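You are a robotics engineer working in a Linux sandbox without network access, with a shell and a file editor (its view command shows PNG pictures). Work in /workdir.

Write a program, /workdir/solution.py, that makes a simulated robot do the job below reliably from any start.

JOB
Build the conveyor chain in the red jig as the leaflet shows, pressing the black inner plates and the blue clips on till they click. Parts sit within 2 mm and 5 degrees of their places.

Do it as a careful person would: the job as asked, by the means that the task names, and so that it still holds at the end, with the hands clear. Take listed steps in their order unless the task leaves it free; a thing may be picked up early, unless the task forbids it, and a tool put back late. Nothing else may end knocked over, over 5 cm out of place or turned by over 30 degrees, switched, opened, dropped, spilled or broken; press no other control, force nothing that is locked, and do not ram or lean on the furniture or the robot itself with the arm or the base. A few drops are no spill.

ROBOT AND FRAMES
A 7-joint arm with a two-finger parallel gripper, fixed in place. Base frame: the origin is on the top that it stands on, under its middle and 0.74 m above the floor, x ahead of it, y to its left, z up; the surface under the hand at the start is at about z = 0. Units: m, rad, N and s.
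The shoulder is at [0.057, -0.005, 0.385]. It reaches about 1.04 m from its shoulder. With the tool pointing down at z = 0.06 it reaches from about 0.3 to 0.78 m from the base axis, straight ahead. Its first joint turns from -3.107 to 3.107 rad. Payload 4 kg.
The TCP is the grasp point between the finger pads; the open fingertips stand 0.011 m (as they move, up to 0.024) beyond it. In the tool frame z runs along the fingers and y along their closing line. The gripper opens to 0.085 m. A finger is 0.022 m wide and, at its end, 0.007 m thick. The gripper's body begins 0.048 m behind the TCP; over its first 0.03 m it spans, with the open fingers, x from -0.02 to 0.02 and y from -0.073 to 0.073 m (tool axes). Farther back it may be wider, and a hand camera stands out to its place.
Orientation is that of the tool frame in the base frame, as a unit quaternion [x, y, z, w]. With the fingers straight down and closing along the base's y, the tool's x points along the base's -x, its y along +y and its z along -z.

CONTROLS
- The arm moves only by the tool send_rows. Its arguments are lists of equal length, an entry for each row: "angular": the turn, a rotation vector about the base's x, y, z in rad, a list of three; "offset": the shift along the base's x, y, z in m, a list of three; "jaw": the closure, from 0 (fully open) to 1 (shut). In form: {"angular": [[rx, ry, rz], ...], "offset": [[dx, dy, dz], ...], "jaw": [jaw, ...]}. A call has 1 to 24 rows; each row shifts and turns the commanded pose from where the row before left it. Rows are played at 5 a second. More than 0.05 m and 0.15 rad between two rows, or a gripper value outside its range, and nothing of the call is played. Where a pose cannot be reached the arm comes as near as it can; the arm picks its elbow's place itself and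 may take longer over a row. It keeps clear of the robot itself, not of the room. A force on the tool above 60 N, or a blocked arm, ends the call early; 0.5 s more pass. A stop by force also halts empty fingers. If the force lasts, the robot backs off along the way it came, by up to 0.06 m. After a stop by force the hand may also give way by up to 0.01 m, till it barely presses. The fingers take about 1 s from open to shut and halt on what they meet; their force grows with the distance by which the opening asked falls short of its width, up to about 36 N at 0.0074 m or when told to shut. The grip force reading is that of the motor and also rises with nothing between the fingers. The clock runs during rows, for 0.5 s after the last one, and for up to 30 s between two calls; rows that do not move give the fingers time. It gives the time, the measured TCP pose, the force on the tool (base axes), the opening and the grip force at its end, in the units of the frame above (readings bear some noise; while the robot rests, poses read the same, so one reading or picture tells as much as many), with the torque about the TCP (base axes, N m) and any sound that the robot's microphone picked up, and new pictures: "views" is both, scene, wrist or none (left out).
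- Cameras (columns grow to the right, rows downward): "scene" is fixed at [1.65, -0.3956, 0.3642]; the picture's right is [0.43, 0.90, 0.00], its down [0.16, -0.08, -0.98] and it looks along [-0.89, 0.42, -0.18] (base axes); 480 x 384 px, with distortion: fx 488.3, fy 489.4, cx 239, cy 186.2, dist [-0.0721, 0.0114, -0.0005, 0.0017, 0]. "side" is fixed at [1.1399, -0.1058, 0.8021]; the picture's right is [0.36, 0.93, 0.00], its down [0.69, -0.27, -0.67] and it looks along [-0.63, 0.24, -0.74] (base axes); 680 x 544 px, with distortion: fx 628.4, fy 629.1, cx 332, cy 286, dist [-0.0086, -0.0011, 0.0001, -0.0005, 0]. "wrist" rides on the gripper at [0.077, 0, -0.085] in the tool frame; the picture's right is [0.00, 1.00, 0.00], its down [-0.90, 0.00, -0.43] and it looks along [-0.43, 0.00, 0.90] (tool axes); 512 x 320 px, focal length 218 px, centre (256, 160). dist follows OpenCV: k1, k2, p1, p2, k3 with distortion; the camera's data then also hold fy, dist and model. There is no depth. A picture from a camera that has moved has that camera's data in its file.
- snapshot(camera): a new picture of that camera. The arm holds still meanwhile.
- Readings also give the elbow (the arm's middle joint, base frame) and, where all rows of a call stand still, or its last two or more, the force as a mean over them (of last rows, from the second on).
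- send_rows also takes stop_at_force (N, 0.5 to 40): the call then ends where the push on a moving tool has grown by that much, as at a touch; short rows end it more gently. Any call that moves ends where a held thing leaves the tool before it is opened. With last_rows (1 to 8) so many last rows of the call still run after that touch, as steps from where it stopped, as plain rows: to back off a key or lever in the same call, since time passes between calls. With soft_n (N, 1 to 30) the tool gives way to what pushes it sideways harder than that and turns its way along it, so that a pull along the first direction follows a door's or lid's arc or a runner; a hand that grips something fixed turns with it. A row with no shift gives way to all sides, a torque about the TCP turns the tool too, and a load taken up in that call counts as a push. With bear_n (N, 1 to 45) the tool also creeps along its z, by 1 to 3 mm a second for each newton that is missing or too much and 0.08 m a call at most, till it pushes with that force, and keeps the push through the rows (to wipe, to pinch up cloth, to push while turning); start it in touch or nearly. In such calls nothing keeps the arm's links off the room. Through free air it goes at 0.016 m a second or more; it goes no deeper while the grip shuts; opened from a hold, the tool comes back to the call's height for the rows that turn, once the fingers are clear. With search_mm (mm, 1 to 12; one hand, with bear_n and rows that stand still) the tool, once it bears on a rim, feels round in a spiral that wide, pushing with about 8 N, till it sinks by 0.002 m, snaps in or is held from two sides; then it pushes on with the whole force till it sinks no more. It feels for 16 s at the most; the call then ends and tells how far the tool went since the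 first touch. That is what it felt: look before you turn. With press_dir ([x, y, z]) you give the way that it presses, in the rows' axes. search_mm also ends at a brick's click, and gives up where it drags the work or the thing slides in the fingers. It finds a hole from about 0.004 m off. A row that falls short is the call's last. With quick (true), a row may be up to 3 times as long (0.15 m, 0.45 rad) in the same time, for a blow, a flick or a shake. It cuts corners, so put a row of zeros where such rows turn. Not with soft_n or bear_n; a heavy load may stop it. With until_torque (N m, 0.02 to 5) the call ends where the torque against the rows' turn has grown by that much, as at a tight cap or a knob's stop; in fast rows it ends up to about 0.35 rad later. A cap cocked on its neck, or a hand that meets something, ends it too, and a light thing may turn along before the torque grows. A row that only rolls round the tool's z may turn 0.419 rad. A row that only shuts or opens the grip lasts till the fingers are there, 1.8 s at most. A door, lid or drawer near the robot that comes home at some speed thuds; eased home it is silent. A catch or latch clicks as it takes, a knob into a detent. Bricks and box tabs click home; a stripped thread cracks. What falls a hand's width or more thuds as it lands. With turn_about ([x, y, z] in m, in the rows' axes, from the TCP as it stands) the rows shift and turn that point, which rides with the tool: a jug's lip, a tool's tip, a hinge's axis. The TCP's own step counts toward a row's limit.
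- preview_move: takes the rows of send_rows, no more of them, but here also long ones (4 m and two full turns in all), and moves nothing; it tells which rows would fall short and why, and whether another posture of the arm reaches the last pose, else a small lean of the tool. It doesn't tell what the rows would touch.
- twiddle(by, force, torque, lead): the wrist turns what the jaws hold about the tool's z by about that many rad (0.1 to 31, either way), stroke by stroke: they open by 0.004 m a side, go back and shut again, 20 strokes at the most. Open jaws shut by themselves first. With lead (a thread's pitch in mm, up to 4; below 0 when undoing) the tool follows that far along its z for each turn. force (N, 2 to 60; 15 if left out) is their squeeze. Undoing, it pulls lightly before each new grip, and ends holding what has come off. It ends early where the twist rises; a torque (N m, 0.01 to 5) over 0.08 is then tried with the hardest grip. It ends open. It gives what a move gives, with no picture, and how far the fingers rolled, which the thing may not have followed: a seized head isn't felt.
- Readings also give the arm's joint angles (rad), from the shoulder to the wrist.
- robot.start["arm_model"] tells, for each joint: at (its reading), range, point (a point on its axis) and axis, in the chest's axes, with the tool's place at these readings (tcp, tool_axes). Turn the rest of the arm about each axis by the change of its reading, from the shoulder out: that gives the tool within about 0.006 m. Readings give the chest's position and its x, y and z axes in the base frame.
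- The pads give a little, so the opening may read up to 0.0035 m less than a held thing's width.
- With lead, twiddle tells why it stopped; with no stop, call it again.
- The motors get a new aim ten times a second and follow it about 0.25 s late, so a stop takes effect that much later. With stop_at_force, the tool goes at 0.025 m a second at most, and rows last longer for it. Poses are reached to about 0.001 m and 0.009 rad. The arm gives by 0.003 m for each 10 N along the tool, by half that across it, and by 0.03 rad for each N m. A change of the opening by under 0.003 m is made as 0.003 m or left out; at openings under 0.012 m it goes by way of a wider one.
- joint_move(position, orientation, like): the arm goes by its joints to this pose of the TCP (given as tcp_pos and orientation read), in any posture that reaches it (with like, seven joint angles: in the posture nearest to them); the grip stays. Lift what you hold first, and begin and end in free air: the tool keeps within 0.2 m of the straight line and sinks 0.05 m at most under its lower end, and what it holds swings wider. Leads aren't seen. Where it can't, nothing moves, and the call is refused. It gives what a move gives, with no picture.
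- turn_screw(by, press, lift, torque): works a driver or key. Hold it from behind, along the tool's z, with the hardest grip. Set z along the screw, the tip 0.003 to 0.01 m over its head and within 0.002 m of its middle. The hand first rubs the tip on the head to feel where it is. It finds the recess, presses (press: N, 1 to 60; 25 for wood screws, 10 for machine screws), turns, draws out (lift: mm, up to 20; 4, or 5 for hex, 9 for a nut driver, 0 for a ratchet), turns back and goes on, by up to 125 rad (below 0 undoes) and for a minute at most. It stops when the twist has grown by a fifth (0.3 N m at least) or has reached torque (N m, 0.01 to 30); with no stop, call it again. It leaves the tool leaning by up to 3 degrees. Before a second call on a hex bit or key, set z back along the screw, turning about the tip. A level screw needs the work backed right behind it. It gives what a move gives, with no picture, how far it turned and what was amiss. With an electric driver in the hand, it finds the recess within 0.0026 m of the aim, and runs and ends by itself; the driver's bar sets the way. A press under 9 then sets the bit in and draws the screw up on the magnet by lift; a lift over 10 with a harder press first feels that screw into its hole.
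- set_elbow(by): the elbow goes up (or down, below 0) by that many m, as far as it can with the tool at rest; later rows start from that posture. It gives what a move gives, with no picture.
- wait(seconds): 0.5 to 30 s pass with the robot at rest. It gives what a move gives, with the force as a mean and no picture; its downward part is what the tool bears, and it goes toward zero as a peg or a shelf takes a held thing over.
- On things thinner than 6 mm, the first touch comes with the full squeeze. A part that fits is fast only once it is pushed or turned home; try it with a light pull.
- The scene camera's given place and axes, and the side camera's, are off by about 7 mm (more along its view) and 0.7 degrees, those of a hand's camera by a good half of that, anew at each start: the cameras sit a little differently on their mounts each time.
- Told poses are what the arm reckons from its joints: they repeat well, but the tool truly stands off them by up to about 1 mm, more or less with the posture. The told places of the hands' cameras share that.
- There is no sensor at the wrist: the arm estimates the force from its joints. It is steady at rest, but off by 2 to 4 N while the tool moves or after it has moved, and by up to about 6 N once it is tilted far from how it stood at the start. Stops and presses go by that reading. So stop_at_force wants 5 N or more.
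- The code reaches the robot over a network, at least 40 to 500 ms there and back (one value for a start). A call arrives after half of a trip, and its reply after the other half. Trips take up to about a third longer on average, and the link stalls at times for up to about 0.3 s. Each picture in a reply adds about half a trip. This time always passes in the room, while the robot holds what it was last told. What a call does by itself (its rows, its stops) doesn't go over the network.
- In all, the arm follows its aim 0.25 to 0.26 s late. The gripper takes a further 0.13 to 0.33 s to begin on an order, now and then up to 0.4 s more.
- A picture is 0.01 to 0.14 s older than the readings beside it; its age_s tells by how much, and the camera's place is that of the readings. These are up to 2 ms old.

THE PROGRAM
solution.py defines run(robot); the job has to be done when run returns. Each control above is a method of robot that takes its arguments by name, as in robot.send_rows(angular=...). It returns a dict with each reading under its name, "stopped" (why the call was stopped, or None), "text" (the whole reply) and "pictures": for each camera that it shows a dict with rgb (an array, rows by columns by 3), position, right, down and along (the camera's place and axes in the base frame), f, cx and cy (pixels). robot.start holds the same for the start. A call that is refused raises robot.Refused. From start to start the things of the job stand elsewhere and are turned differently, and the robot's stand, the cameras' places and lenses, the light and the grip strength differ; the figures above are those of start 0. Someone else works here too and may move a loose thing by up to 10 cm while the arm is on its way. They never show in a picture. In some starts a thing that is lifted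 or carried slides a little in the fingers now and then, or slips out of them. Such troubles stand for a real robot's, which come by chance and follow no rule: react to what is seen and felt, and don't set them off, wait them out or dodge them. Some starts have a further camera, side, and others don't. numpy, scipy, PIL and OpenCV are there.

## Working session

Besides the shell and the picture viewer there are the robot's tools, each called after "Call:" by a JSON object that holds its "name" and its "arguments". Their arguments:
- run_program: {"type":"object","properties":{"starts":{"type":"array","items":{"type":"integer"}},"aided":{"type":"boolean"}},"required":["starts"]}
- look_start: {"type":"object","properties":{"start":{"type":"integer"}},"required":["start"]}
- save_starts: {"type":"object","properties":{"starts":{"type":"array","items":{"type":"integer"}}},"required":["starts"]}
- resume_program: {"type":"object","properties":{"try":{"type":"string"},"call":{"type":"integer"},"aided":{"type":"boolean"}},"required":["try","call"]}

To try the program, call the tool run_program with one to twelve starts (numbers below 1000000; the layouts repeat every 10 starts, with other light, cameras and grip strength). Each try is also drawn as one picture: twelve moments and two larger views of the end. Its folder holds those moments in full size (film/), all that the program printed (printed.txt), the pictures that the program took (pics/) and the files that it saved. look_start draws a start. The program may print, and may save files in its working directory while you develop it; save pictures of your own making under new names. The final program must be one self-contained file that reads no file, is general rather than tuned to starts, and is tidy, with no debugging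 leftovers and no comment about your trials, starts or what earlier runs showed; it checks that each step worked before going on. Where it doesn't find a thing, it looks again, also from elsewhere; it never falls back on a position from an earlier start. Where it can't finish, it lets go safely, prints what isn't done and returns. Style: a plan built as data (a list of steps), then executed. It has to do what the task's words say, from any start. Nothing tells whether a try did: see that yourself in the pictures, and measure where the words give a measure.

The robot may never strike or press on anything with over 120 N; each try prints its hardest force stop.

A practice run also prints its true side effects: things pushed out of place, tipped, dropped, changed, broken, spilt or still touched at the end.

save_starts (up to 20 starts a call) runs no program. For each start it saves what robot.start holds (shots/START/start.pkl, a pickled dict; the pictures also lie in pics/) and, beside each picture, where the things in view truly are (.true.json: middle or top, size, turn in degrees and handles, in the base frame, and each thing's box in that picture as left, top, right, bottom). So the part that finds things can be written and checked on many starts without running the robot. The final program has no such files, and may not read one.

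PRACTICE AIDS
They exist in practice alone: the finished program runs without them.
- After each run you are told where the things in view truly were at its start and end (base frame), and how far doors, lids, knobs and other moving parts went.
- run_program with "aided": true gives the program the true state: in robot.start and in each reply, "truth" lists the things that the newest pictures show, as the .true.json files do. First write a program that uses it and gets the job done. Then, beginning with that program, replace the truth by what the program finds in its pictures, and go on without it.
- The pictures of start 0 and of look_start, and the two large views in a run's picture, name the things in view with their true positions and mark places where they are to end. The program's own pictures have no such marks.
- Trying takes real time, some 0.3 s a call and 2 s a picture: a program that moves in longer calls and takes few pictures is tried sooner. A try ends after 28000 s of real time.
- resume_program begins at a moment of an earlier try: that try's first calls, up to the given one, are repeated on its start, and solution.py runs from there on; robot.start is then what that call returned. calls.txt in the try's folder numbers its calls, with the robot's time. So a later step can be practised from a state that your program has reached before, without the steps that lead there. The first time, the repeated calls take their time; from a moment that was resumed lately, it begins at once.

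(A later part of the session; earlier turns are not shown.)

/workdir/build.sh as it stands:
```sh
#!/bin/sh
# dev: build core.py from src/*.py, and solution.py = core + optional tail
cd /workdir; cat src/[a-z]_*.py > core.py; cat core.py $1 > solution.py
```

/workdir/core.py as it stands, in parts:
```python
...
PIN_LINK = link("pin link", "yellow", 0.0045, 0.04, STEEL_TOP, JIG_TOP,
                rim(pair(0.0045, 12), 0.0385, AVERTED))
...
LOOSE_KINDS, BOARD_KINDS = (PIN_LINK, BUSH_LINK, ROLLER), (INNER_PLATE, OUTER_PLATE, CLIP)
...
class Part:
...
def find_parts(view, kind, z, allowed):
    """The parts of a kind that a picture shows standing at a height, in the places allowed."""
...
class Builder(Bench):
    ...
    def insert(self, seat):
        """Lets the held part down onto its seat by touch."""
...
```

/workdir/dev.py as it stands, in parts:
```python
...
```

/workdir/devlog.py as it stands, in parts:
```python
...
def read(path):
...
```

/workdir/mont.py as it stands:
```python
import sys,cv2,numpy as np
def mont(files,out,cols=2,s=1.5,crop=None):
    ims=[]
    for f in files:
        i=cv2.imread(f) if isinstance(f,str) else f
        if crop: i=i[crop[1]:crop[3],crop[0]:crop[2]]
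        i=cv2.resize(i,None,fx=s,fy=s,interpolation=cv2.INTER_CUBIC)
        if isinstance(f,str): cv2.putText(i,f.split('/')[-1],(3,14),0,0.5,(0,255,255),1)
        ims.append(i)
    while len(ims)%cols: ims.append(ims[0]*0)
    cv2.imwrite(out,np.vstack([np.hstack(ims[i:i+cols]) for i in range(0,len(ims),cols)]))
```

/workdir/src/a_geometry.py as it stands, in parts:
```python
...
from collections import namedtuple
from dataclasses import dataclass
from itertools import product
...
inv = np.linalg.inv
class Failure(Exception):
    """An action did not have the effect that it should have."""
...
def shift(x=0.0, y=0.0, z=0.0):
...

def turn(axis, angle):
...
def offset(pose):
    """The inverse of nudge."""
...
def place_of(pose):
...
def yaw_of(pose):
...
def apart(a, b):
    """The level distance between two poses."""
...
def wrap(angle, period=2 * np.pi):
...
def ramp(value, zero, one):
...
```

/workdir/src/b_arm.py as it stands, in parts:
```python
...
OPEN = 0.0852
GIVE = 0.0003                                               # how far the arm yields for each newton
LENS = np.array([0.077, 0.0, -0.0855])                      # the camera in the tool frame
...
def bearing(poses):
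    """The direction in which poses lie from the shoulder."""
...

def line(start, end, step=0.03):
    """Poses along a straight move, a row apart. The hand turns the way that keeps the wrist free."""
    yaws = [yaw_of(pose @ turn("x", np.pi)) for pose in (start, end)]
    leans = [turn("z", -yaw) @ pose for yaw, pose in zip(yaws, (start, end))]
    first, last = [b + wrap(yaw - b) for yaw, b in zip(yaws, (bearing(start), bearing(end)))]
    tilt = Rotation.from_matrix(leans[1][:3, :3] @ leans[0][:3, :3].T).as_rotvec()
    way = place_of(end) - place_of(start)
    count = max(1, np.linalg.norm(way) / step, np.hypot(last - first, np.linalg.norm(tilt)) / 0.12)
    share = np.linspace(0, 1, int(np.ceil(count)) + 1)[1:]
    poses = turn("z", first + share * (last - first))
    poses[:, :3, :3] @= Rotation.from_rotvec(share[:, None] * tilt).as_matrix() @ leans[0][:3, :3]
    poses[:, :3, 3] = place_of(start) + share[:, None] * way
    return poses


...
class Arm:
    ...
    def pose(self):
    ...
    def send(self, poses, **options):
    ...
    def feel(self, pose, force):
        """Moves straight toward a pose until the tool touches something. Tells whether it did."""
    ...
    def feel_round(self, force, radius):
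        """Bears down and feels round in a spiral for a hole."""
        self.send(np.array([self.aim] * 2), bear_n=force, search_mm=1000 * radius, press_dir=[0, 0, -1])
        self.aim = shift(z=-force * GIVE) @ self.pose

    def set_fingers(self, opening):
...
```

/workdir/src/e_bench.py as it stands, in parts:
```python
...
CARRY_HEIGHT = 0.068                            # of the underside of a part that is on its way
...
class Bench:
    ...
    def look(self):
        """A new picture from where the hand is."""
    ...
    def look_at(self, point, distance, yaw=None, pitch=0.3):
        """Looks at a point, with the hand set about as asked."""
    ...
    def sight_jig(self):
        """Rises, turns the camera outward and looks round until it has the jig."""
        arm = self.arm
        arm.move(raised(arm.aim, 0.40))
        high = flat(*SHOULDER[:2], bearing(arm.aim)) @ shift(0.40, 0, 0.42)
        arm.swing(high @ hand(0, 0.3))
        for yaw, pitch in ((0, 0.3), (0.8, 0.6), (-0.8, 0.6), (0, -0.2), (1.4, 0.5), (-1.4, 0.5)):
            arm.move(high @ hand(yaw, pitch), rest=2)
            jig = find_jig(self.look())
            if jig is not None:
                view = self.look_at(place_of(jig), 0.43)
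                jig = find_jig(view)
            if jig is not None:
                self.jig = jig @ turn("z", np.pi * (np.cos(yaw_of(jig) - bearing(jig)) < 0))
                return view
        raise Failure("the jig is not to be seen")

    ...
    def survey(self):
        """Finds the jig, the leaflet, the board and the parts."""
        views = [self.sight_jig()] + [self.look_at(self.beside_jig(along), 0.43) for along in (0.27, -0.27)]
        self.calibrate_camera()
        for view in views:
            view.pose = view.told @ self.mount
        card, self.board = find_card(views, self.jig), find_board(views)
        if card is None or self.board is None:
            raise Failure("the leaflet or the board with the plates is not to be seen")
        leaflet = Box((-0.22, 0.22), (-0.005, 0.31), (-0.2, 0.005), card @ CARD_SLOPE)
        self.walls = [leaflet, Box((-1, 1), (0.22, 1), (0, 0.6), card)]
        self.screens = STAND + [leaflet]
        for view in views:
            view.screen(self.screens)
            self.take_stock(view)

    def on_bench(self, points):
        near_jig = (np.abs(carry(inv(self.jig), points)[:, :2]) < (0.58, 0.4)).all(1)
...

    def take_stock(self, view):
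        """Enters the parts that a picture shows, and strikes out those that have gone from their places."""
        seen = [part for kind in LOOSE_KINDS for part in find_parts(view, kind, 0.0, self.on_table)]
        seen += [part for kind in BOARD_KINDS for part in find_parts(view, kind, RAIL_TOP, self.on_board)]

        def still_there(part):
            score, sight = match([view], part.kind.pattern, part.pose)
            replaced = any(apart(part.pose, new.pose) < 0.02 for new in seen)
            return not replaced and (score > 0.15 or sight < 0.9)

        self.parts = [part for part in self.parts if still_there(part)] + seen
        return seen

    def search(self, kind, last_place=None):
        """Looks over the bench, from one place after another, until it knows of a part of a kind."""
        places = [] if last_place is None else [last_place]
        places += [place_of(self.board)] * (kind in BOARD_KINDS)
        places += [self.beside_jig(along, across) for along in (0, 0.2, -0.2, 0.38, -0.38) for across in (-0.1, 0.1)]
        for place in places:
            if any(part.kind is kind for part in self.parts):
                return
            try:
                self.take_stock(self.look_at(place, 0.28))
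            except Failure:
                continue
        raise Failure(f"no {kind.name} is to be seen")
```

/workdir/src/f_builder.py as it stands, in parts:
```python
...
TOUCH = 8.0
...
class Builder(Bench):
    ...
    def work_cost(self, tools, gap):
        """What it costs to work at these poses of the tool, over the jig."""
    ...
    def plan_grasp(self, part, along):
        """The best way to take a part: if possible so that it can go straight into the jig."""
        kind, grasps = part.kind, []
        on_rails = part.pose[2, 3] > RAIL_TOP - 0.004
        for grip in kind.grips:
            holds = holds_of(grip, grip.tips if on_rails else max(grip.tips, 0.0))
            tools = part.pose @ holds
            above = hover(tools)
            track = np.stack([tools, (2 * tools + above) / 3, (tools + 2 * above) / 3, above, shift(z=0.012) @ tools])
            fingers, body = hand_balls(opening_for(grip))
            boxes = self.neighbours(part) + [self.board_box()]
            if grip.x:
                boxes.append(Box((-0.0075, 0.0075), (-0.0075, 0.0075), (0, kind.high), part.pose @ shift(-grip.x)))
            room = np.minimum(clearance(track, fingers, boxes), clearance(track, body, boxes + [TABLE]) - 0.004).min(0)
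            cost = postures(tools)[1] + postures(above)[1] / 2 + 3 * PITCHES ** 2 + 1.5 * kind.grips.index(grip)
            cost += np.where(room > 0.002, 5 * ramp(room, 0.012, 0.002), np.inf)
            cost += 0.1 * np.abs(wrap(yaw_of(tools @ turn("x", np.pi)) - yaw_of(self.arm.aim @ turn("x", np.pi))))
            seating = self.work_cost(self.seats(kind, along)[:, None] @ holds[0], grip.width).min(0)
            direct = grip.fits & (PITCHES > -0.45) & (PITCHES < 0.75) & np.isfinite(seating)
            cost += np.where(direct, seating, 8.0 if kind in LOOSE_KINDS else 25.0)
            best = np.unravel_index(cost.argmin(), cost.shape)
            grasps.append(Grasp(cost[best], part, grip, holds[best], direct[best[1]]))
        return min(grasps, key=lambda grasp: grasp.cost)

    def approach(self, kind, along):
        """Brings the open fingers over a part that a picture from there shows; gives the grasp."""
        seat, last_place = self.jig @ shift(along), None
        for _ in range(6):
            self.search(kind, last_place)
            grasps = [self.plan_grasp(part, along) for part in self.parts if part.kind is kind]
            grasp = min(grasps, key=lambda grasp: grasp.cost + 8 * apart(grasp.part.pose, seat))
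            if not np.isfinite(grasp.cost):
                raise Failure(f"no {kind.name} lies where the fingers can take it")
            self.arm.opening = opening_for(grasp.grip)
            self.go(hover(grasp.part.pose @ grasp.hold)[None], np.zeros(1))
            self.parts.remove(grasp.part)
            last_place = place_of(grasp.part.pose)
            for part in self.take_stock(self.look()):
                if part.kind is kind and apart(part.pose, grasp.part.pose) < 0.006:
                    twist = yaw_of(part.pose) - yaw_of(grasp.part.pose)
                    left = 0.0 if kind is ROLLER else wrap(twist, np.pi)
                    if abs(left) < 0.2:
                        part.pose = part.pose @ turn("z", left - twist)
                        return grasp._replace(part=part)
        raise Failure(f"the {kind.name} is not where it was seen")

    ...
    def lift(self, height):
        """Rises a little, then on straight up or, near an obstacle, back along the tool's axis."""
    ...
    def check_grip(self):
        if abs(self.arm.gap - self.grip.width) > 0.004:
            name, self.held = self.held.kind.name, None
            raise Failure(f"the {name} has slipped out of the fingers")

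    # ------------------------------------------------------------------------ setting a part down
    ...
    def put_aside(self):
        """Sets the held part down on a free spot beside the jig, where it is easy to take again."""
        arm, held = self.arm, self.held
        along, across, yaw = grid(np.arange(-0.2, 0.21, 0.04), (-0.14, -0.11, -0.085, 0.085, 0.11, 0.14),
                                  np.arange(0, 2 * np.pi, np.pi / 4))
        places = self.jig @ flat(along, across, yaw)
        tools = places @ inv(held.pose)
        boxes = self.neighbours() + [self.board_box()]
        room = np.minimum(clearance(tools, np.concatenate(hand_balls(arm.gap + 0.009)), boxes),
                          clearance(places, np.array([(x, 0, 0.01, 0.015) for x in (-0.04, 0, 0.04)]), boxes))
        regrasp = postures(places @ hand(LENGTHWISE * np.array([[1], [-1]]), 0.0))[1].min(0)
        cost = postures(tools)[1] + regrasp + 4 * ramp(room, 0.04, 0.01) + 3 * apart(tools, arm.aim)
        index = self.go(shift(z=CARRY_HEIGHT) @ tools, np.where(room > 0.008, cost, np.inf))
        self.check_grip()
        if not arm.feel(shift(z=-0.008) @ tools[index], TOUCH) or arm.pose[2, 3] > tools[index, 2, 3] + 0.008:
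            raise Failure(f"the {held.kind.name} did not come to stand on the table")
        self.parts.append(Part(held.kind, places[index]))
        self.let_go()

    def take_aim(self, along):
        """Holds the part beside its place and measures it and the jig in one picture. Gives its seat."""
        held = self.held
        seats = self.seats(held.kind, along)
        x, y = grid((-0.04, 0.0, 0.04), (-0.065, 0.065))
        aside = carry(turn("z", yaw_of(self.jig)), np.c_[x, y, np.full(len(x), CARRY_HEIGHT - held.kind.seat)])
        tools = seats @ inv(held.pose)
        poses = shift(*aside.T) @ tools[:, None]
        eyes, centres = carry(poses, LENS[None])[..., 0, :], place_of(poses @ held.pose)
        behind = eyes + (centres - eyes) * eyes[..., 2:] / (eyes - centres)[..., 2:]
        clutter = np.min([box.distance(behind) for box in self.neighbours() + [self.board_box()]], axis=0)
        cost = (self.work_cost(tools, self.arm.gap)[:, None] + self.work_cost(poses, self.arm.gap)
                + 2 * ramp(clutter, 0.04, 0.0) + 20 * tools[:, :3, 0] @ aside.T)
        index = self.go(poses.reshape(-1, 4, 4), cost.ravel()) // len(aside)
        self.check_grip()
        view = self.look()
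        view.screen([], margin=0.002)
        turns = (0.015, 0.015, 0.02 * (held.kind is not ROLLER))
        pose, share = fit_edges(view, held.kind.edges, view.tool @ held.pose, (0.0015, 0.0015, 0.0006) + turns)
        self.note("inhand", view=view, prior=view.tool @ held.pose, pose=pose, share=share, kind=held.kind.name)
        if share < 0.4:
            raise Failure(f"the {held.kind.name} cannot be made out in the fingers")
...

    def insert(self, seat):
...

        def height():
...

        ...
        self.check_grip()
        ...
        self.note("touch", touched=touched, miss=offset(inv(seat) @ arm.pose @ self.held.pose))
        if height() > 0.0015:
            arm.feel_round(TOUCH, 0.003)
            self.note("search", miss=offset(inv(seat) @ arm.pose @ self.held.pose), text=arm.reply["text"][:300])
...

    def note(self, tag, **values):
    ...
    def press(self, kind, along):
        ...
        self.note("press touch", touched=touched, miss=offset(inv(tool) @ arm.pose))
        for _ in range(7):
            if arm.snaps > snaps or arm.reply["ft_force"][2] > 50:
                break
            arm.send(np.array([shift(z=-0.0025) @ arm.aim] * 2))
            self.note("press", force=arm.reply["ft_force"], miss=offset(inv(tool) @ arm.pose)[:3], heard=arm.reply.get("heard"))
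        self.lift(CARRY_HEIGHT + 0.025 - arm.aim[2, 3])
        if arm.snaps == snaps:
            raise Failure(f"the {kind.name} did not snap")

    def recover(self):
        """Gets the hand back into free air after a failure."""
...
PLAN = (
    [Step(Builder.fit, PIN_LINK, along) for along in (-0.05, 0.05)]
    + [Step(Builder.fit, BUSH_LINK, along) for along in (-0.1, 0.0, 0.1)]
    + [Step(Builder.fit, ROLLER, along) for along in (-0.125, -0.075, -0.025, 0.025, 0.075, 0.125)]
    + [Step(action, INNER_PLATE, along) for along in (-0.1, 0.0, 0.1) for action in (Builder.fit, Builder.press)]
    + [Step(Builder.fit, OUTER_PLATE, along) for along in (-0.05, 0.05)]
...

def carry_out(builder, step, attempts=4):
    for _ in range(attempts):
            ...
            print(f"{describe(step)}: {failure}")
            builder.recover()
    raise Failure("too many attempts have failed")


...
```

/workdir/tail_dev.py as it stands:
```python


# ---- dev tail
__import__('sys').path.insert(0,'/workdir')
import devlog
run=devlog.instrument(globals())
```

Call:
{"name": "run_program", "arguments": {"starts": [0], "aided": true}}

```text
start 0: the program ran to its end; ended at 687 s after 335 calls; force stops 0; side effects: none; picture: runs/009_start0/film.png
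truly, at the start (base frame, m): pin link middle [0.414, 0.047, 0.02], turned 176.0 degrees; outer plate middle [0.166, 0.126, 0.02], turned -1.0 degrees; pin link middle [0.715, 0.018, 0.02], turned -107.0 degrees; outer plate middle [0.169, 0.236, 0.02], turned -1.0 degrees; bush link middle [0.747, 0.313, 0.012], turned 0.0 degrees; bush link middle [0.787, 0.109, 0.012], turned 100.0 degrees; bush link middle [0.886, 0.21, 0.012], turned 41.0 degrees; nylon roller middle [0.395, 0.27, 0.008], turned -117.0 degrees; nylon roller middle [0.346, 0.341, 0.008], turned -15.0 degrees; nylon roller middle [0.642, 0.228, 0.008], turned -166.0 degrees; nylon roller middle [0.723, 0.249, 0.008], turned -95.0 degrees; nylon roller middle [0.549, 0.299, 0.008], turned 109.0 degrees; nylon roller middle [0.589, 0.372, 0.008], turned -138.0 degrees; push-on clip middle [0.168, 0.181, 0.019], turned -1.0 degrees; push-on clip middle [0.17, 0.291, 0.019], turned -1.0 degrees; inner plate middle [0.272, 0.124, 0.02], turned -1.0 degrees
truly, at the end (base frame, m): pin link middle [0.45, 0.185, 0.032], turned 0.0 degrees; outer plate middle [0.166, 0.126, 0.02], turned -1.0 degrees; pin link middle [0.55, 0.185, 0.032], turned 0.0 degrees; outer plate middle [0.169, 0.236, 0.02], turned -1.0 degrees; bush link middle [0.501, 0.185, 0.028], turned 0.0 degrees; bush link middle [0.4, 0.185, 0.028], turned 180.0 degrees; bush link middle [0.6, 0.185, 0.028], turned 180.0 degrees; nylon roller middle [0.375, 0.185, 0.028], turned -88.0 degrees; nylon roller middle [0.625, 0.185, 0.028], turned -44.0 degrees; nylon roller middle [0.575, 0.185, 0.028], turned 174.0 degrees; nylon roller middle [0.525, 0.185, 0.028], turned -84.0 degrees; nylon roller middle [0.425, 0.184, 0.028],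 turned 100.0 degrees; nylon roller middle [0.475, 0.185, 0.028], turned -135.0 degrees; push-on clip middle [0.168, 0.181, 0.019], turned -1.0 degrees; push-on clip middle [0.17, 0.291, 0.019], turned -1.0 degrees; inner plate middle [0.501, 0.185, 0.039], turned 1.0 degrees
fit the roller at -25 mm: stopped in row 7: the held thing left the tool; the commanded pose is now the measured one
fit the roller at -25 mm: the roller has slipped out of the fingers
fit the inner plate at -100 mm: stopped in row 4: the held thing left the tool; the commanded pose is now the measured one
fit the inner plate at -100 mm: the inner plate has slipped out of the fingers
fit the inner plate at +100 mm: no inner plate is to be seen
fit the inner plate at +100 mm: no inner plate is to be seen
fit the inner plate at +100 mm: no inner plate is to be seen
fit the inner plate at +100 mm: no inner plate is to be seen
Stopped: too many attempts have failed. Not done: fit the inner plate at +100 mm; press the inner plate at +100 mm; fit the outer plate at -50 mm; fit the outer
real time 758 s, calls 401
```

```bash
cd /workdir && cut -c1-260 runs/009_start0/trace.txt
```

```text
 20    40  survey pin 2 bush3 roll6 inne3 oute2 clip2
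 20    40 fit the pin link at -50 mm
 22    45  grasp at [0.414, 0.047, -0.0] cost 0.3 grip 0 pitch -0.1 direct 1 q=[0.1, 0.7, 0.1, 2.2, -0.7, 0.3, -1.0] ideal=[0.0, 0.7, -0.0, 2.2, -0.4, 0.2, -1.2]
 29    62    inhand share=0.49 kind=pin link d=[-0.1, 0.7, -0.3, -6.3, -2.7, 4.2]
 29    62    jig d=[-0.0, 0.1, -0.5, 0.0, 0.0, -0.8] share=0.93
 31    68    touch touched=True miss=[-0.3, 0.7, 0.1, 0.7, -4.1, -1.3]
 34    72    placed d=[0.8, -0.3, -0.4, -0.0, 0.0, -3.7] share=0.75 colour=(0.94,1.00)
 34    72 fit the pin link at +50 mm
 36    77  grasp at [0.715, 0.016, -0.001] cost 0.3 grip 0 pitch -0.0 direct 1 q=[0.0, 1.2, 0.0, 0.9, -0.0, 1.0, -0.3] ideal=[0.0, 1.2, 0.0, 0.9, 0.0, 1.0, -0.3]
 42    91    inhand share=0.76 kind=pin link d=[-0.2, 1.1, -0.3, -2.3, 1.0, 1.9]
 42    91    jig d=[-0.3, -0.0, -0.4, 0.0, 0.0, -0.3] share=0.97
 44    97    touch touched=False miss=[-0.1, 0.4, -0.3, 1.7, -7.0, 0.9]
 47   101    placed d=[0.3, -0.1, -0.4, -0.0, 0.0, 2.8] share=0.75 colour=(0.91,1.00)
 47   101 fit the bush link at -100 mm
 49   106  grasp at [0.787, 0.108, 0.0] cost 0.3 grip 0 pitch 0.1 direct 1 q=[0.1, 1.3, -0.1, 0.6, 0.1, 1.1, 0.0] ideal=[0.1, 1.3, -0.0, 0.6, -0.0, 1.1, 0.0]
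 55   120    inhand share=0.65 kind=bush link d=[-0.8, 0.5, -0.5, 0.5, 4.3, -10.1]
 55   120    jig d=[0.2, 0.2, -0.5, 0.0, 0.0, -0.6] share=0.97
 57   126    touch touched=True miss=[-0.1, -0.0, 1.1, 0.7, 0.5, 1.0]
 60   129    placed d=[-0.1, -0.4, -0.9, -0.0, -0.0, -0.0] share=0.64 colour=(0.95,1.00)
 60   129 fit the bush link at +0 mm
 62   134  grasp at [0.748, 0.312, 0.0] cost 0.6 grip 0 pitch 0.3 direct 1 q=[0.2, 1.4, -0.6, 0.4, 0.3, 1.2, 1.2] ideal=[0.3, 1.4, 0.0, 0.5, -0.3, 1.2, 1.4]
 68   147    inhand share=0.76 kind=bush link d=[0.8, 0.1, -0.3, 3.4, 2.0, 2.1]
 68   147    jig d=[-0.2, 0.0, -0.4, -0.0, 0.0, -0.2] share=0.93
 70   153    touch touched=True miss=[0.1, 0.0, -0.1, 1.7, 1.9, 6.7]
 73   157    placed d=[-0.0, -0.4, 0.3, 0.0, 0.0, -2.4] share=0.68 colour=(0.90,1.00)
 73   157 fit the bush link at +100 mm
 75   161  grasp at [0.887, 0.208, 0.0] cost 10.1 grip 1 pitch 0.4 direct 0 q=[0.1, 1.3, -0.2, 0.8, 0.1, 0.7, 0.2] ideal=[0.2, 1.3, -0.0, 0.8, -0.1, 0.7, 0.4]
 83   183  put aside
 85   188  grasp at [0.7, 0.099, -0.0] cost 0.3 grip 0 pitch -0.0 direct 1 q=[0.3, 1.2, 0.3, 1.0, -0.3, 1.0, -0.8] ideal=[0.2, 1.1, 0.0, 1.0, 0.0, 1.0, -0.9]
 91   202    inhand share=0.71 kind=bush link d=[-0.7, 1.0, -0.0, -2.3, 0.7, -3.9]
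 91   202    jig d=[0.0, -0.5, -0.5, 0.0, 0.0, -0.4] share=0.98
 93   208    touch touched=True miss=[-0.3, 0.4, 0.8, -3.4, 0.9, -1.3]
 96   212    placed d=[0.0, -0.8, -0.1, 0.0, -0.0, -1.8] share=0.56 colour=(0.98,1.00)
 96   212 fit the roller at -125 mm
 98   216  grasp at [0.396, 0.269, -0.0] cost 0.1 grip 0 pitch -0.0 direct 1 q=[0.6, 0.8, -0.2, 1.9, 0.3, 0.4, 0.4] ideal=[0.7, 0.8, 0.0, 1.9, 0.0, 0.4, 0.6]
104   227    inhand share=0.52 kind=roller d=[1.1, -0.2, -0.2, -2.1, 0.9, 0.0]
104   227    jig d=[0.1, 0.3, -0.5, 0.0, -0.0, -0.5] share=0.96
106   233    touch touched=True miss=[0.4, 0.1, 0.7, -2.5, 1.7, -2.8]
109   237    placed d=[-0.0, 0.4, -0.3, -0.0, -0.0, -0.0] share=0.77 colour=(0.67,1.00)
109   237 fit the roller at -75 mm
111   241  grasp at [0.55, 0.297, -0.0] cost 0.1 grip 0 pitch -0.0 direct 1 q=[0.4, 1.0, -0.2, 1.4, 0.3, 0.8, 0.5] ideal=[0.5, 1.0, 0.0, 1.4, -0.0, 0.8, 0.7]
117   253    inhand share=0.53 kind=roller d=[1.1, 0.0, -0.3, -10.2, -0.3, 0.0]
117   253    jig d=[0.2, 0.1, -0.2, -0.0, -0.0, -0.2] share=0.95
119   258    touch touched=True miss=[0.5, -0.0, 19.2, 2.3, 1.7, 2.3]
120   276    search miss=[0.7, 0.9, -0.7, 2.8, 10.6, 11.2] text=t: 276.2
tcp_pos: [0.4257, 0.1842, 0.0467]
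orientation: [0.861, 0.509, 0.003, -0.009]
ft_force: [-7.8, -0.4, 9.3]
mean force: [-0.95, -1.03, 6.68]
torque: [-0.16, 0.07, -0.06]
finger_gap: 0.0228
gripper_force: 36.1
joint angles: [0.361, 0.873, -0.124, 1.99, 0.271, 0.29, 0.367]
elbow: [0.3628, 0.109,
123   280    placed d=[0.5, 0.3, 0.0, -0.0, -0.0, -0.0] share=0.53 colour=(0.71,1.00)
123   280 fit the roller at -25 mm
125   284  grasp at [0.347, 0.34, -0.0] cost 0.0 grip 0 pitch -0.0 direct 1 q=[0.8, 0.8, -0.1, 1.9, 0.1, 0.5, -0.0] ideal=[0.9, 0.8, -0.0, 1.9, -0.0, 0.5, 0.1]
130   295  ## fit the roller at -25 mm: stopped in row 7: the held thing left the tool; the commanded pose is now the measured one
131   297  ## fit the roller at -25 mm: the roller has slipped out of the fingers
133   301  grasp at [0.59, 0.37, -0.0] cost 0.0 grip 0 pitch -0.0 direct 1 q=[0.5, 1.1, -0.2, 1.0, 0.2, 1.0, 0.3] ideal=[0.6, 1.1, -0.0, 1.0, 0.0, 1.0, 0.4]
139   314    inhand share=0.58 kind=roller d=[0.9, 0.0, -0.4, -8.2, 1.7, -0.0]
139   314    jig d=[-0.2, -0.0, -0.3, -0.0, -0.0, 0.1] share=0.97
141   320    touch touched=True miss=[0.2, 0.3, -0.1, -1.2, 5.9, 1.3]
144   323    placed d=[0.3, 0.3, -0.5, -0.0, 0.0, 0.0] share=0.55 colour=(0.75,1.00)
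144   323 fit the roller at +25 mm
146   327  grasp at [0.724, 0.248, -0.0] cost 0.0 grip 0 pitch -0.0 direct 1 q=[0.3, 1.3, -0.2, 0.5, 0.2, 1.3, 0.5] ideal=[0.4, 1.3, -0.0, 0.5, -0.0, 1.3, 0.6]
152   340    inhand share=0.51 kind=roller d=[0.4, -0.5, -0.2, -6.4, 5.6, 0.0]
152   340    jig d=[-0.4, -0.4, -0.3, -0.0, 0.0, 0.3] share=0.96
154   346    touch touched=True miss=[0.6, -0.2, 0.1, 0.3, -5.0, -1.8]
157   349    placed d=[0.5, 0.2, 0.3, -0.0, 0.0, -0.0] share=0.51 colour=(0.64,1.00)
157   349 fit the roller at +75 mm
159   352  grasp at [0.642, 0.227, -0.0] cost 4.3 grip 0 pitch -0.0 direct 1 q=[0.2, 1.1, -0.3, 1.1, 0.3, 1.0, 0.8] ideal=[0.4, 1.1, -0.0, 1.1, 0.0, 0.9, 1.0]
165   364    inhand share=0.55 kind=roller d=[1.6, -0.5, -0.2, -2.2, 1.8, -0.0]
165   364    jig d=[-0.1, -0.4, 0.2, 0.0, 0.0, -0.2] share=0.97
167   370    touch touched=True miss=[1.1, 0.2, -0.2, 0.4, -1.3, -2.3]
170   374    placed d=[0.5, -0.1, 0.1, -0.0, 0.0, -0.0] share=0.60 colour=(0.59,1.00)
170   374 fit the roller at +125 mm
174   381  grasp at [0.419, 0.274, -0.0] cost 0.0 grip 0 pitch -0.0 direct 1 q=[0.7, 0.8, 0.1, 1.8, -0.1, 0.5, -0.4] ideal=[0.7, 0.8, -0.0, 1.8, 0.0, 0.5, -0.4]
180   393    inhand share=0.50 kind=roller d=[0.1, -0.9, -0.2, -0.7, 7.8, -0.0]
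180   393    jig d=[0.1, -0.5, -0.4, 0.0, 0.0, -0.3] share=0.96
182   399    touch touched=True miss=[0.2, -0.2, 0.1, -2.8, 0.0, 1.4]
185   402    placed d=[-0.1, 0.3, -0.6, -0.0, -0.0, 0.0] share=0.68 colour=(0.72,1.00)
185   402 fit the inner plate at -100 mm
187   406  grasp at [0.273, 0.177, 0.018] cost 1.1 grip 0 pitch -0.3 direct 1 q=[0.4, 0.7, -0.1, 2.1, -0.2, 0.6, -0.3] ideal=[0.5, 0.7, -0.0, 2.1, -0.3, 0.6, -0.3]
193   422  ## fit the inner plate at -100 mm: stopped in row 4: the held thing left the tool; the commanded pose is now the measured one
194   424  ## fit the inner plate at -100 mm: the inner plate has slipped out of the fingers
199   434  grasp at [0.275, 0.233, 0.018] cost 1.1 grip 0 pitch -0.2 direct 1 q=[0.6, 0.7, -0.1, 2.1, -0.2, 0.5, -0.5] ideal=[0.7, 0.7, 0.0, 2.1, -0.3, 0.5, -0.4]
206   450    inhand share=0.54 kind=inner plate d=[-1.1, -0.0, -0.0, -0.8, -2.4, 7.7]
206   450    jig d=[0.0, 0.2, -0.0, -0.0, -0.0, -0.6] share=0.86
208   454    touch touched=True miss=[-0.6, 0.1, -0.1, 0.8, -0.5, -0.1]
211   458    placed d=[0.9, 0.3, -0.6, -0.0, 0.0, -3.0] share=0.74 colour=(0.92,1.00)
211   458 press the inner plate at -100 mm
214   465    press touch touched=True miss=[0.1, 0.2, -0.2, -4.0, -0.0, -0.6]
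215   466    press force=[-1.2, -0.8, 5.3] miss=[-0.2, 0.3, 0.0] heard=None
216   467    press force=[-2.5, -0.5, 9.8] miss=[-0.7, 0.5, 0.3] heard=None
217   468    press force=[-3.6, -1.1, 14.5] miss=[-0.7, 0.5, 0.5] heard=None
218   469    press force=[-4.1, -0.2, 20.3] miss=[-0.5, 0.5, 1.4] heard=snap
219   471 fit the inner plate at +0 mm
222   479  grasp at [0.271, 0.122, 0.018] cost 1.5 grip 0 pitch -0.3 direct 1 q=[0.3, 0.7, -0.1, 2.2, -0.1, 0.5, -0.2] ideal=[0.4, 0.7, 0.0, 2.2, -0.2, 0.5, -0.2]
228   491    inhand share=0.58 kind=inner plate d=[-1.1, -0.5, 0.2, 1.1, 6.0, 9.7]
228   491    jig d=[0.0, 0.4, 0.1, -0.0, 0.0, -0.5] share=0.80
230   496    touch touched=True miss=[0.1, 0.3, 2.3, -0.2, -2.2, 3.8]
231   507    search miss=[-1.0, -1.0, -0.7, 7.6, 1.7, 14.8] text=t: 507.1
tcp_pos: [0.5048, 0.1837, 0.0589]
orientation: [0.989, 0.005, -0.149, -0.003]
ft_force: [1.4, -0.6, -1.9]
mean force: [1.16, -1.34, 6.08]
torque: [0.2, 0.58, 0.07]
finger_gap: 0.0248
gripper_force: 35.1
joint angles: [0.318, 1.047, -0.014, 1.396, -0.105, 0.984, -0.246]
elbow: [0.408, 0.1089
234   511    placed d=[-0.6, -0.8, -0.8, -0.0, -0.0, 10.3] share=0.78 colour=(0.92,1.00)
234   511 press the inner plate at +0 mm
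237   518    press touch touched=True miss=[0.4, -0.2, -0.4, 0.0, -0.0, 3.4]
238   519    press force=[-1.4, -0.4, 5.6] miss=[0.5, -0.3, -0.2] heard=None
239   520    press force=[-2.5, -0.9, 9.6] miss=[0.5, -0.3, -0.1] heard=None
240   521    press force=[-3.7, -1.4, 13.7] miss=[0.5, -0.5, 0.0] heard=None
241   522    press force=[-5.0, -2.3, 17.2] miss=[0.2, -0.4, 1.4] heard=snap
242   523 fit the inner plate at +100 mm
265   565  !! approach: no inner plate is to be seen
265   565  ## fit the inner plate at +100 mm: no inner plate is to be seen
288   605  !! approach: no inner plate is to be seen
288   605  ## fit the inner plate at +100 mm: no inner plate is to be seen
311   646  !! approach: no inner plate is to be seen
311   646  ## fit the inner plate at +100 mm: no inner plate is to be seen
334   686  !! approach: no inner plate is to be seen
334   686  ## fit the inner plate at +100 mm: no inner plate is to be seen
334   686  ## Stopped: too many attempts have failed. Not done: fit the inner plate at +100 mm; press the inner plate at +100 mm; fit the outer plate at -50 mm; fit the outer plate at +50 mm; fit the clip at -50 mm; press the clip at -50 mm; fit the clip at +5
```

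View /workdir/runs/009_start0/film.png

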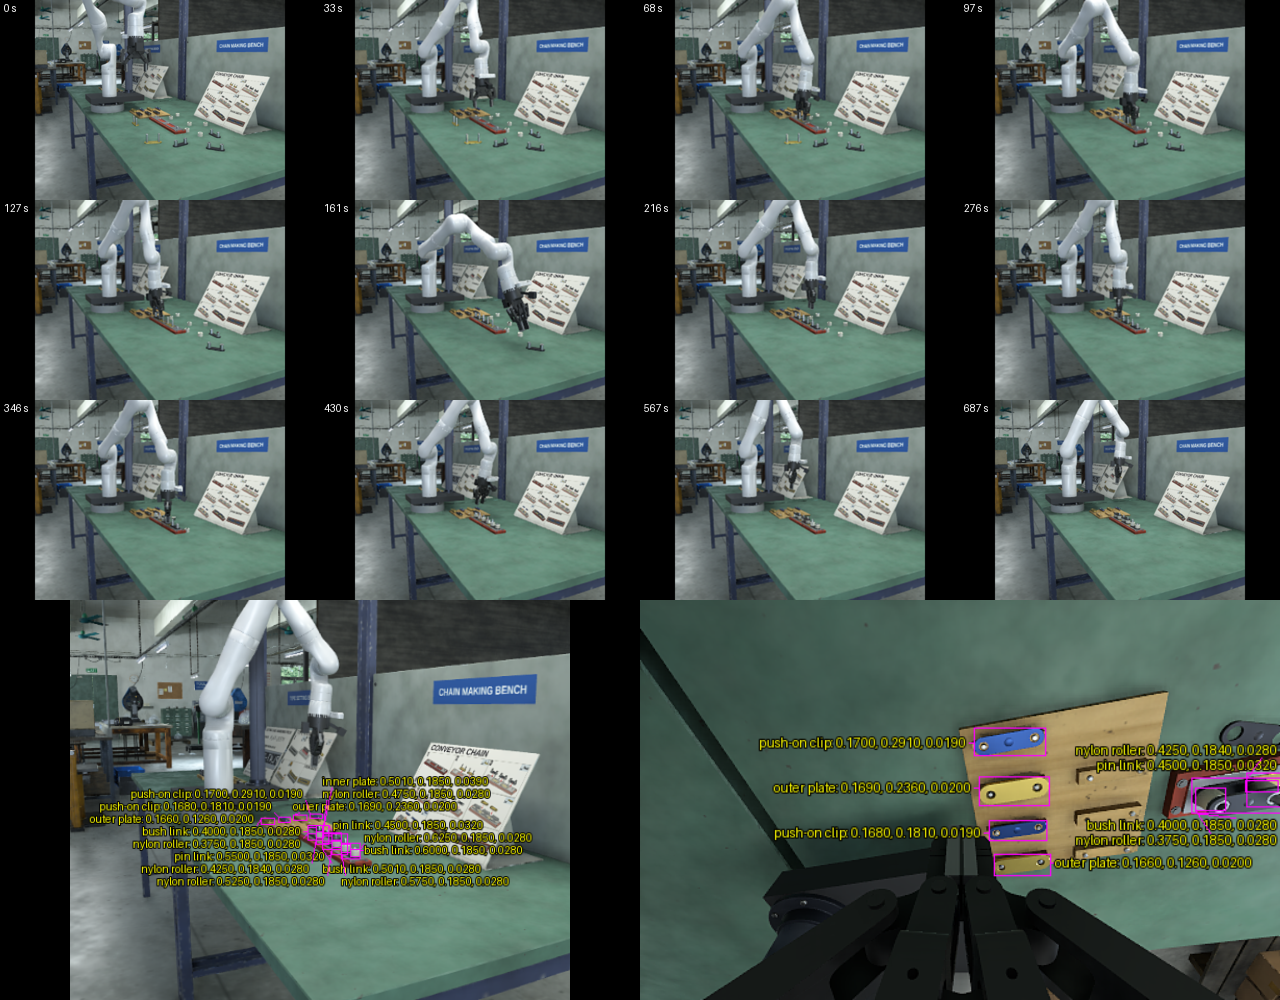

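```bash
cd /workdir && cat > tmp/calls.py <<'E'
import sys;sys.path.insert(0,'/workdir')
from dev import *
L=[e for e in read(sys.argv[1]) if 'reply' in e]
for i in range(int(sys.argv[2]),min(int(sys.argv[3])+1,len(L))):
    e=L[i];r=e['reply'];kw=e['kw']
    if 'tcp_pos' not in r: print(i,e['name']);continue
    print(i,e['name'],'rows',len(kw.get('jaw',[])),'d',np.round(np.sum(kw.get('offset',[[0,0,0]]),0),4),{k:v for k,v in kw.items() if k not in('jaw','offset','angular','views')},'t',r['t'],r['tcp_pos'],'F',r['ft_force'],'gap',r['finger_gap'],r['gripper_force'],'q',np.round(r['joint angles'],1) if len(sys.argv)>4 else '',r['stopped'] or '',r.get('heard') or '',r['text'].split('\n')[-1][:230] if 'search_mm' in kw else '')
E
OMP_NUM_THREADS=1 python3 tmp/calls.py runs/009_start0 124 132; OMP_NUM_THREADS=1 python3 tmp/calls.py runs/009_start0 187 196;  OMP_NUM_THREADS=1 python3 - <<'E'
import sys;sys.path.insert(0,'/workdir')
from dev import *
L=[e for e in read('runs/009_start0') if 'reply' in e]
for i in (120,130,231): print(L[i]['reply']['text'][-420:]);print()
E
grep -n "" runs/009_start0/calls.txt | sed -n 128,132p
```

```text
124 send_rows rows 10 d [-0.084  0.155 -0.008] {} t 283.8 [0.3469, 0.3398, 0.0846] F [3.0, -0.6, -0.1] gap 0.0404 0.2 q    
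125 snapshot
126 send_rows rows 3 d [ 0.    -0.    -0.013] {} t 285.2 [0.3474, 0.3408, 0.0719] F [1.0, 0.2, -0.2] gap 0.0404 0.1 q    
127 send_rows rows 16 d [-0.    -0.001 -0.045] {'stop_at_force': 8.0} t 288.9 [0.3473, 0.3404, 0.0268] F [0.0, 1.5, 0.2] gap 0.0404 0.0 q    
128 send_rows rows 3 d [0. 0. 0.] {} t 290.9 [0.3473, 0.3404, 0.0269] F [0.0, 1.5, 0.5] gap 0.0224 35.3 q    
129 send_rows rows 8 d [0.    0.    0.068] {} t 293.1 [0.3475, 0.34, 0.0951] F [0.8, -0.7, -1.0] gap 0.0224 35.8 q    
130 send_rows rows 12 d [ 0.088 -0.221 -0.   ] {} t 295.0 [0.4122, 0.1773, 0.0949] F [1.4, 1.9, 0.1] gap 0.0 25.0 q  stopped in row 7: the held thing left the tool; the commanded pose is now the measured one  
131 send_rows rows 7 d [ 0.024 -0.058  0.   ] {} t 297.0 [0.4354, 0.1195, 0.0952] F [0.1, 0.2, -1.7] gap 0.0 24.9 q    
132 send_rows rows 14 d [ 0.155  0.251 -0.01 ] {} t 301.2 [0.59, 0.3709, 0.085] F [0.0, -1.3, -0.4] gap 0.0404 0.1 q    
187 snapshot
188 send_rows rows 3 d [-0.006 -0.001 -0.015] {} t 407.9 [0.291, 0.1772, 0.0824] F [1.2, -0.7, -0.8] gap 0.0424 0.1 q    
189 send_rows rows 15 d [-0.013  0.    -0.043] {'stop_at_force': 8.0} t 411.5 [0.2775, 0.1771, 0.0392] F [1.7, 0.6, -0.4] gap 0.0424 0.0 q    
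190 send_rows rows 3 d [0. 0. 0.] {} t 413.2 [0.2774, 0.1769, 0.0393] F [1.8, 0.5, -0.5] gap 0.0248 35.0 q    
191 send_rows rows 7 d [0.   0.   0.05] {} t 415.2 [0.2771, 0.1778, 0.0893] F [0.4, -1.3, -4.1] gap 0.0248 35.6 q    
192 send_rows rows 24 d [0.135 0.061 0.   ] {} t 420.6 [0.4137, 0.2376, 0.0897] F [0.1, -1.2, -1.6] gap 0.0248 35.8 q    
193 send_rows rows 7 d [0.023 0.011 0.   ] {} t 421.7 [0.4309, 0.2455, 0.0896] F [-0.4, -0.7, -1.5] gap 0.0 20.6 q  stopped in row 4: the held thing left the tool; the commanded pose is now the measured one  
194 send_rows rows 6 d [0.005 0.003 0.   ] {} t 423.5 [0.4354, 0.2489, 0.0895] F [0.3, -0.2, -1.5] gap 0.0 20.9 q    
195 send_rows rows 24 d [-0.12  -0.011  0.007] {} t 429.6 [0.316, 0.2378, 0.0969] F [1.1, 0.8, -1.5] gap 0.0428 0.0 q    
196 send_rows rows 7 d [-0.021 -0.002  0.001] {} t 431.6 [0.2948, 0.2349, 0.0977] F [3.2, 1.0, -2.1] gap 0.0428 0.1 q    
5, -1.03, 6.68]
torque: [-0.16, 0.07, -0.06]
finger_gap: 0.0228
gripper_force: 36.1
joint angles: [0.361, 0.873, -0.124, 1.99, 0.271, 0.29, 0.367]
elbow: [0.3628, 0.109, 0.656]
joints allow a turn about the tool's z of: [4.712, -3.665]
the tool went since the first touch: [0.0006, -0.0005, -0.0004]
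chest position: [-0.0002, -0.0001, 0.3848]
chest axes: [[1.0, 0.0, 0.0001], [0.0, 1.0, 0.0001], [-0.0001, -0.0001, 1.0]]

0.1]
torque: [-0.1, 0.26, -0.01]
finger_gap: 0.0
gripper_force: 25.0
joint angles: [0.365, 0.738, -0.136, 2.044, 0.246, 0.367, 0.325]
elbow: [0.3262, 0.096, 0.697]
joints allow a turn about the tool's z of: [4.712, -3.665]
chest position: [-0.0001, -0.0001, 0.3848]
chest axes: [[1.0, 0.0, 0.0], [0.0, 1.0, 0.0], [0.0, 0.0, 1.0]]
stopped in row 7: the held thing left the tool; the commanded pose is now the measured one

 -0.014, 1.396, -0.105, 0.984, -0.246]
elbow: [0.408, 0.1089, 0.5951]
joints allow a turn about the tool's z of: [3.491, -4.014]
the tool went since the first touch: [-0.0012, -0.0015, -0.0024]
chest position: [-0.0001, -0.0001, 0.3848]
chest axes: [[1.0, -0.0001, 0.0], [0.0001, 1.0, 0.0], [0.0, 0.0, 1.0]]
stopped in row 2: it sank and bears again, or is held from two sides; the commanded pose is now the measured one

128:128 290.9 s send_rows
129:129 293.1 s send_rows
130:130 295.0 s send_rows
131:131 297.0 s send_rows
132:132 301.2 s send_rows
```

```bash
cd /workdir && python3 - <<'E'
p='src/e_bench.py';s=open(p).read()
s=s.replace('''            self.take_stock(view)

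    def on_bench''','''            self.take_stock(view, PIN_LINK)

    def on_bench''')
s=s.replace('''    def take_stock(self, view):
        """Enters the parts that a picture shows, and strikes out those that have gone from their places."""
        seen = [part for kind in LOOSE_KINDS for part in find_parts(view, kind, 0.0, self.on_table)]
''','''    def take_stock(self, view, wanted):
        """Enters the parts that a picture shows, and strikes out those that have gone from their places."""
        loose = LOOSE_KINDS if wanted in LOOSE_KINDS else BOARD_KINDS
        seen = [part for kind in loose for part in find_parts(view, kind, 0.0, self.on_table)]
''')
s=s.replace("self.take_stock(self.look_at(place, 0.28))","self.take_stock(self.look_at(place, 0.28), kind)")
s=s.replace('''            if any(part.kind is kind for part in self.parts):
                return
            try:
                self.take_stock(self.look_at(place, 0.28), kind)
            except Failure:
                continue
        raise Failure(f"no {kind.name} is to be seen")
''','''            if any(part.kind is kind for part in self.parts):
                return
            with suppress(Failure):
                self.take_stock(self.look_at(place, 0.28), kind)
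        if not any(part.kind is kind for part in self.parts):
            raise Failure(f"no {kind.name} is to be seen")
''')
open(p,'w').write(s)
p='src/a_geometry.py';s=open(p).read()
s=s.replace("from dataclasses","from contextlib import suppress\nfrom dataclasses")
open(p,'w').write(s)
p='src/b_arm.py';s=open(p).read()
s=s.replace('''        self.aim = shift(z=-force * GIVE) @ self.pose''','''        self.aim = self.pose if self.reply["stopped"] else shift(z=-force * GIVE) @ self.pose''')
s=s.replace("GIVE = 0.0003 ","GIVE = 0.0005 ")
s=s.replace('''def line(start, end, step=0.03):
    """Poses along a straight move, a row apart. The hand turns the way that keeps the wrist free."""
    yaws = [yaw_of(pose @ turn("x", np.pi)) for pose in (start, end)]
    leans = [turn("z", -yaw) @ pose for yaw, pose in zip(yaws, (start, end))]
    first, last = [b + wrap(yaw - b) for yaw, b in zip(yaws, (bearing(start), bearing(end)))]
''','''def heading(poses):
    """The yaw of the hand, within half a turn of its bearing so that the wrist never winds up."""
    return bearing(poses) + wrap(yaw_of(poses @ turn("x", np.pi)) - bearing(poses))


def line(start, end, step=0.03):
    """Poses along a straight move, a row apart."""
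    first, last = heading(start), heading(end)
    leans = turn("z", -first) @ start, turn("z", -last) @ end
''')
open(p,'w').write(s)
p='src/f_builder.py';s=open(p).read()
s=s.replace('''0.1 * np.abs(wrap(yaw_of(tools @ turn("x", np.pi)) - yaw_of(self.arm.aim @ turn("x", np.pi))))''','''0.1 * np.abs(heading(tools) - heading(self.arm.aim))''')
s=s.replace("self.take_stock(self.look()):","self.take_stock(self.look(), kind):")
s=s.replace('''        cost = (self.work_cost(tools, self.arm.gap)[:, None] + self.work_cost(poses, self.arm.gap)
                + 2 * ramp(clutter, 0.04, 0.0) + 20 * tools[:, :3, 0] @ aside.T)
''','''        far_side = y * place_of(inv(self.jig) @ self.arm.aim)[1] < 0
        cost = self.work_cost(tools, self.arm.gap) + 0.3 * np.abs(heading(tools) - heading(self.arm.aim))
        cost = (cost[:, None] + self.work_cost(poses, self.arm.gap) + 2 * ramp(clutter, 0.04, 0.0)
                + 20 * tools[:, :3, 0] @ aside.T + 3 * far_side)
''')
s=s.replace('''        if height() > 0.0015:
''','''        self.check_grip()
        if height() > 0.0015:
            arm.feel(shift(z=-0.004) @ tool, 1.5 * TOUCH)
            self.note("touch2", miss=offset(inv(seat) @ arm.pose @ self.held.pose))
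        if height() > 0.0015:
''')
s=s.replace('''        for _ in range(7):
            if arm.snaps > snaps or arm.reply["ft_force"][2] > 50:
                break
            arm.send(np.array([shift(z=-0.0025) @ arm.aim] * 2))
''','''        for _ in range(10):
            done = arm.snaps > snaps
            if arm.reply["ft_force"][2] > 49 or arm.pose[2, 3] < tool[2, 3] - 0.005:
                break
            arm.send(np.array([shift(z=-0.0035) @ arm.aim] * 2))
''')
s=s.replace('''heard=arm.reply.get("heard"))
''','''heard=arm.reply.get("heard"))
            if done:
                break
''')
s=s.replace('''        if abs(self.arm.gap - self.grip.width) > 0.004:
            name, self.held = self.held.kind.name, None
            raise Failure(f"the {name} has slipped out of the fingers")
''','''        if abs(self.arm.gap - self.grip.width) > 0.004:
            raise Failure(f"the {self.held.kind.name} has slipped out of the fingers")
''')
s=s.replace('''        arm = self.arm
        if self.held is None and arm.gap > 0.003:
            arm.set_fingers(arm.gap + 0.009)
        if arm.aim[2, 3] < CARRY_HEIGHT + 0.015:
            self.lift(max(CARRY_HEIGHT + 0.025 - arm.aim[2, 3], 0.02))
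''','''        arm, lost = self.arm, None
        if self.held is not None and abs(arm.gap - self.grip.width) > 0.004:
            lost, self.held = Part(self.held.kind, arm.pose @ self.held.pose), None
        if self.held is None and arm.gap > 0.003:
            arm.set_fingers(arm.gap + 0.009)
        if arm.aim[2, 3] < CARRY_HEIGHT + 0.015:
            self.lift(max(CARRY_HEIGHT + 0.025 - arm.aim[2, 3], 0.02))
        if lost is not None:
            for pitch in (0.3, -0.2):
                view = self.look_at(place_of(lost.pose) * (1, 1, 0), 0.22, heading(arm.aim), pitch)
                seen = self.take_stock(view, lost.kind)
                self.note("lost", at=place_of(inv(self.jig) @ lost.pose), seen=[place_of(inv(self.jig) @ p.pose).round(3).tolist() for p in seen if p.kind is lost.kind])
''')
s=s.replace('''            builder.recover()
''','''            with suppress(Failure):
                builder.recover()
''')
s=s.replace("def carry_out(builder, step, attempts=4):","def carry_out(builder, step, attempts=3):")
open(p,'w').write(s)
E
./build.sh tail_dev.py && python3 -c "import solution"
```

```text
(no output)
```

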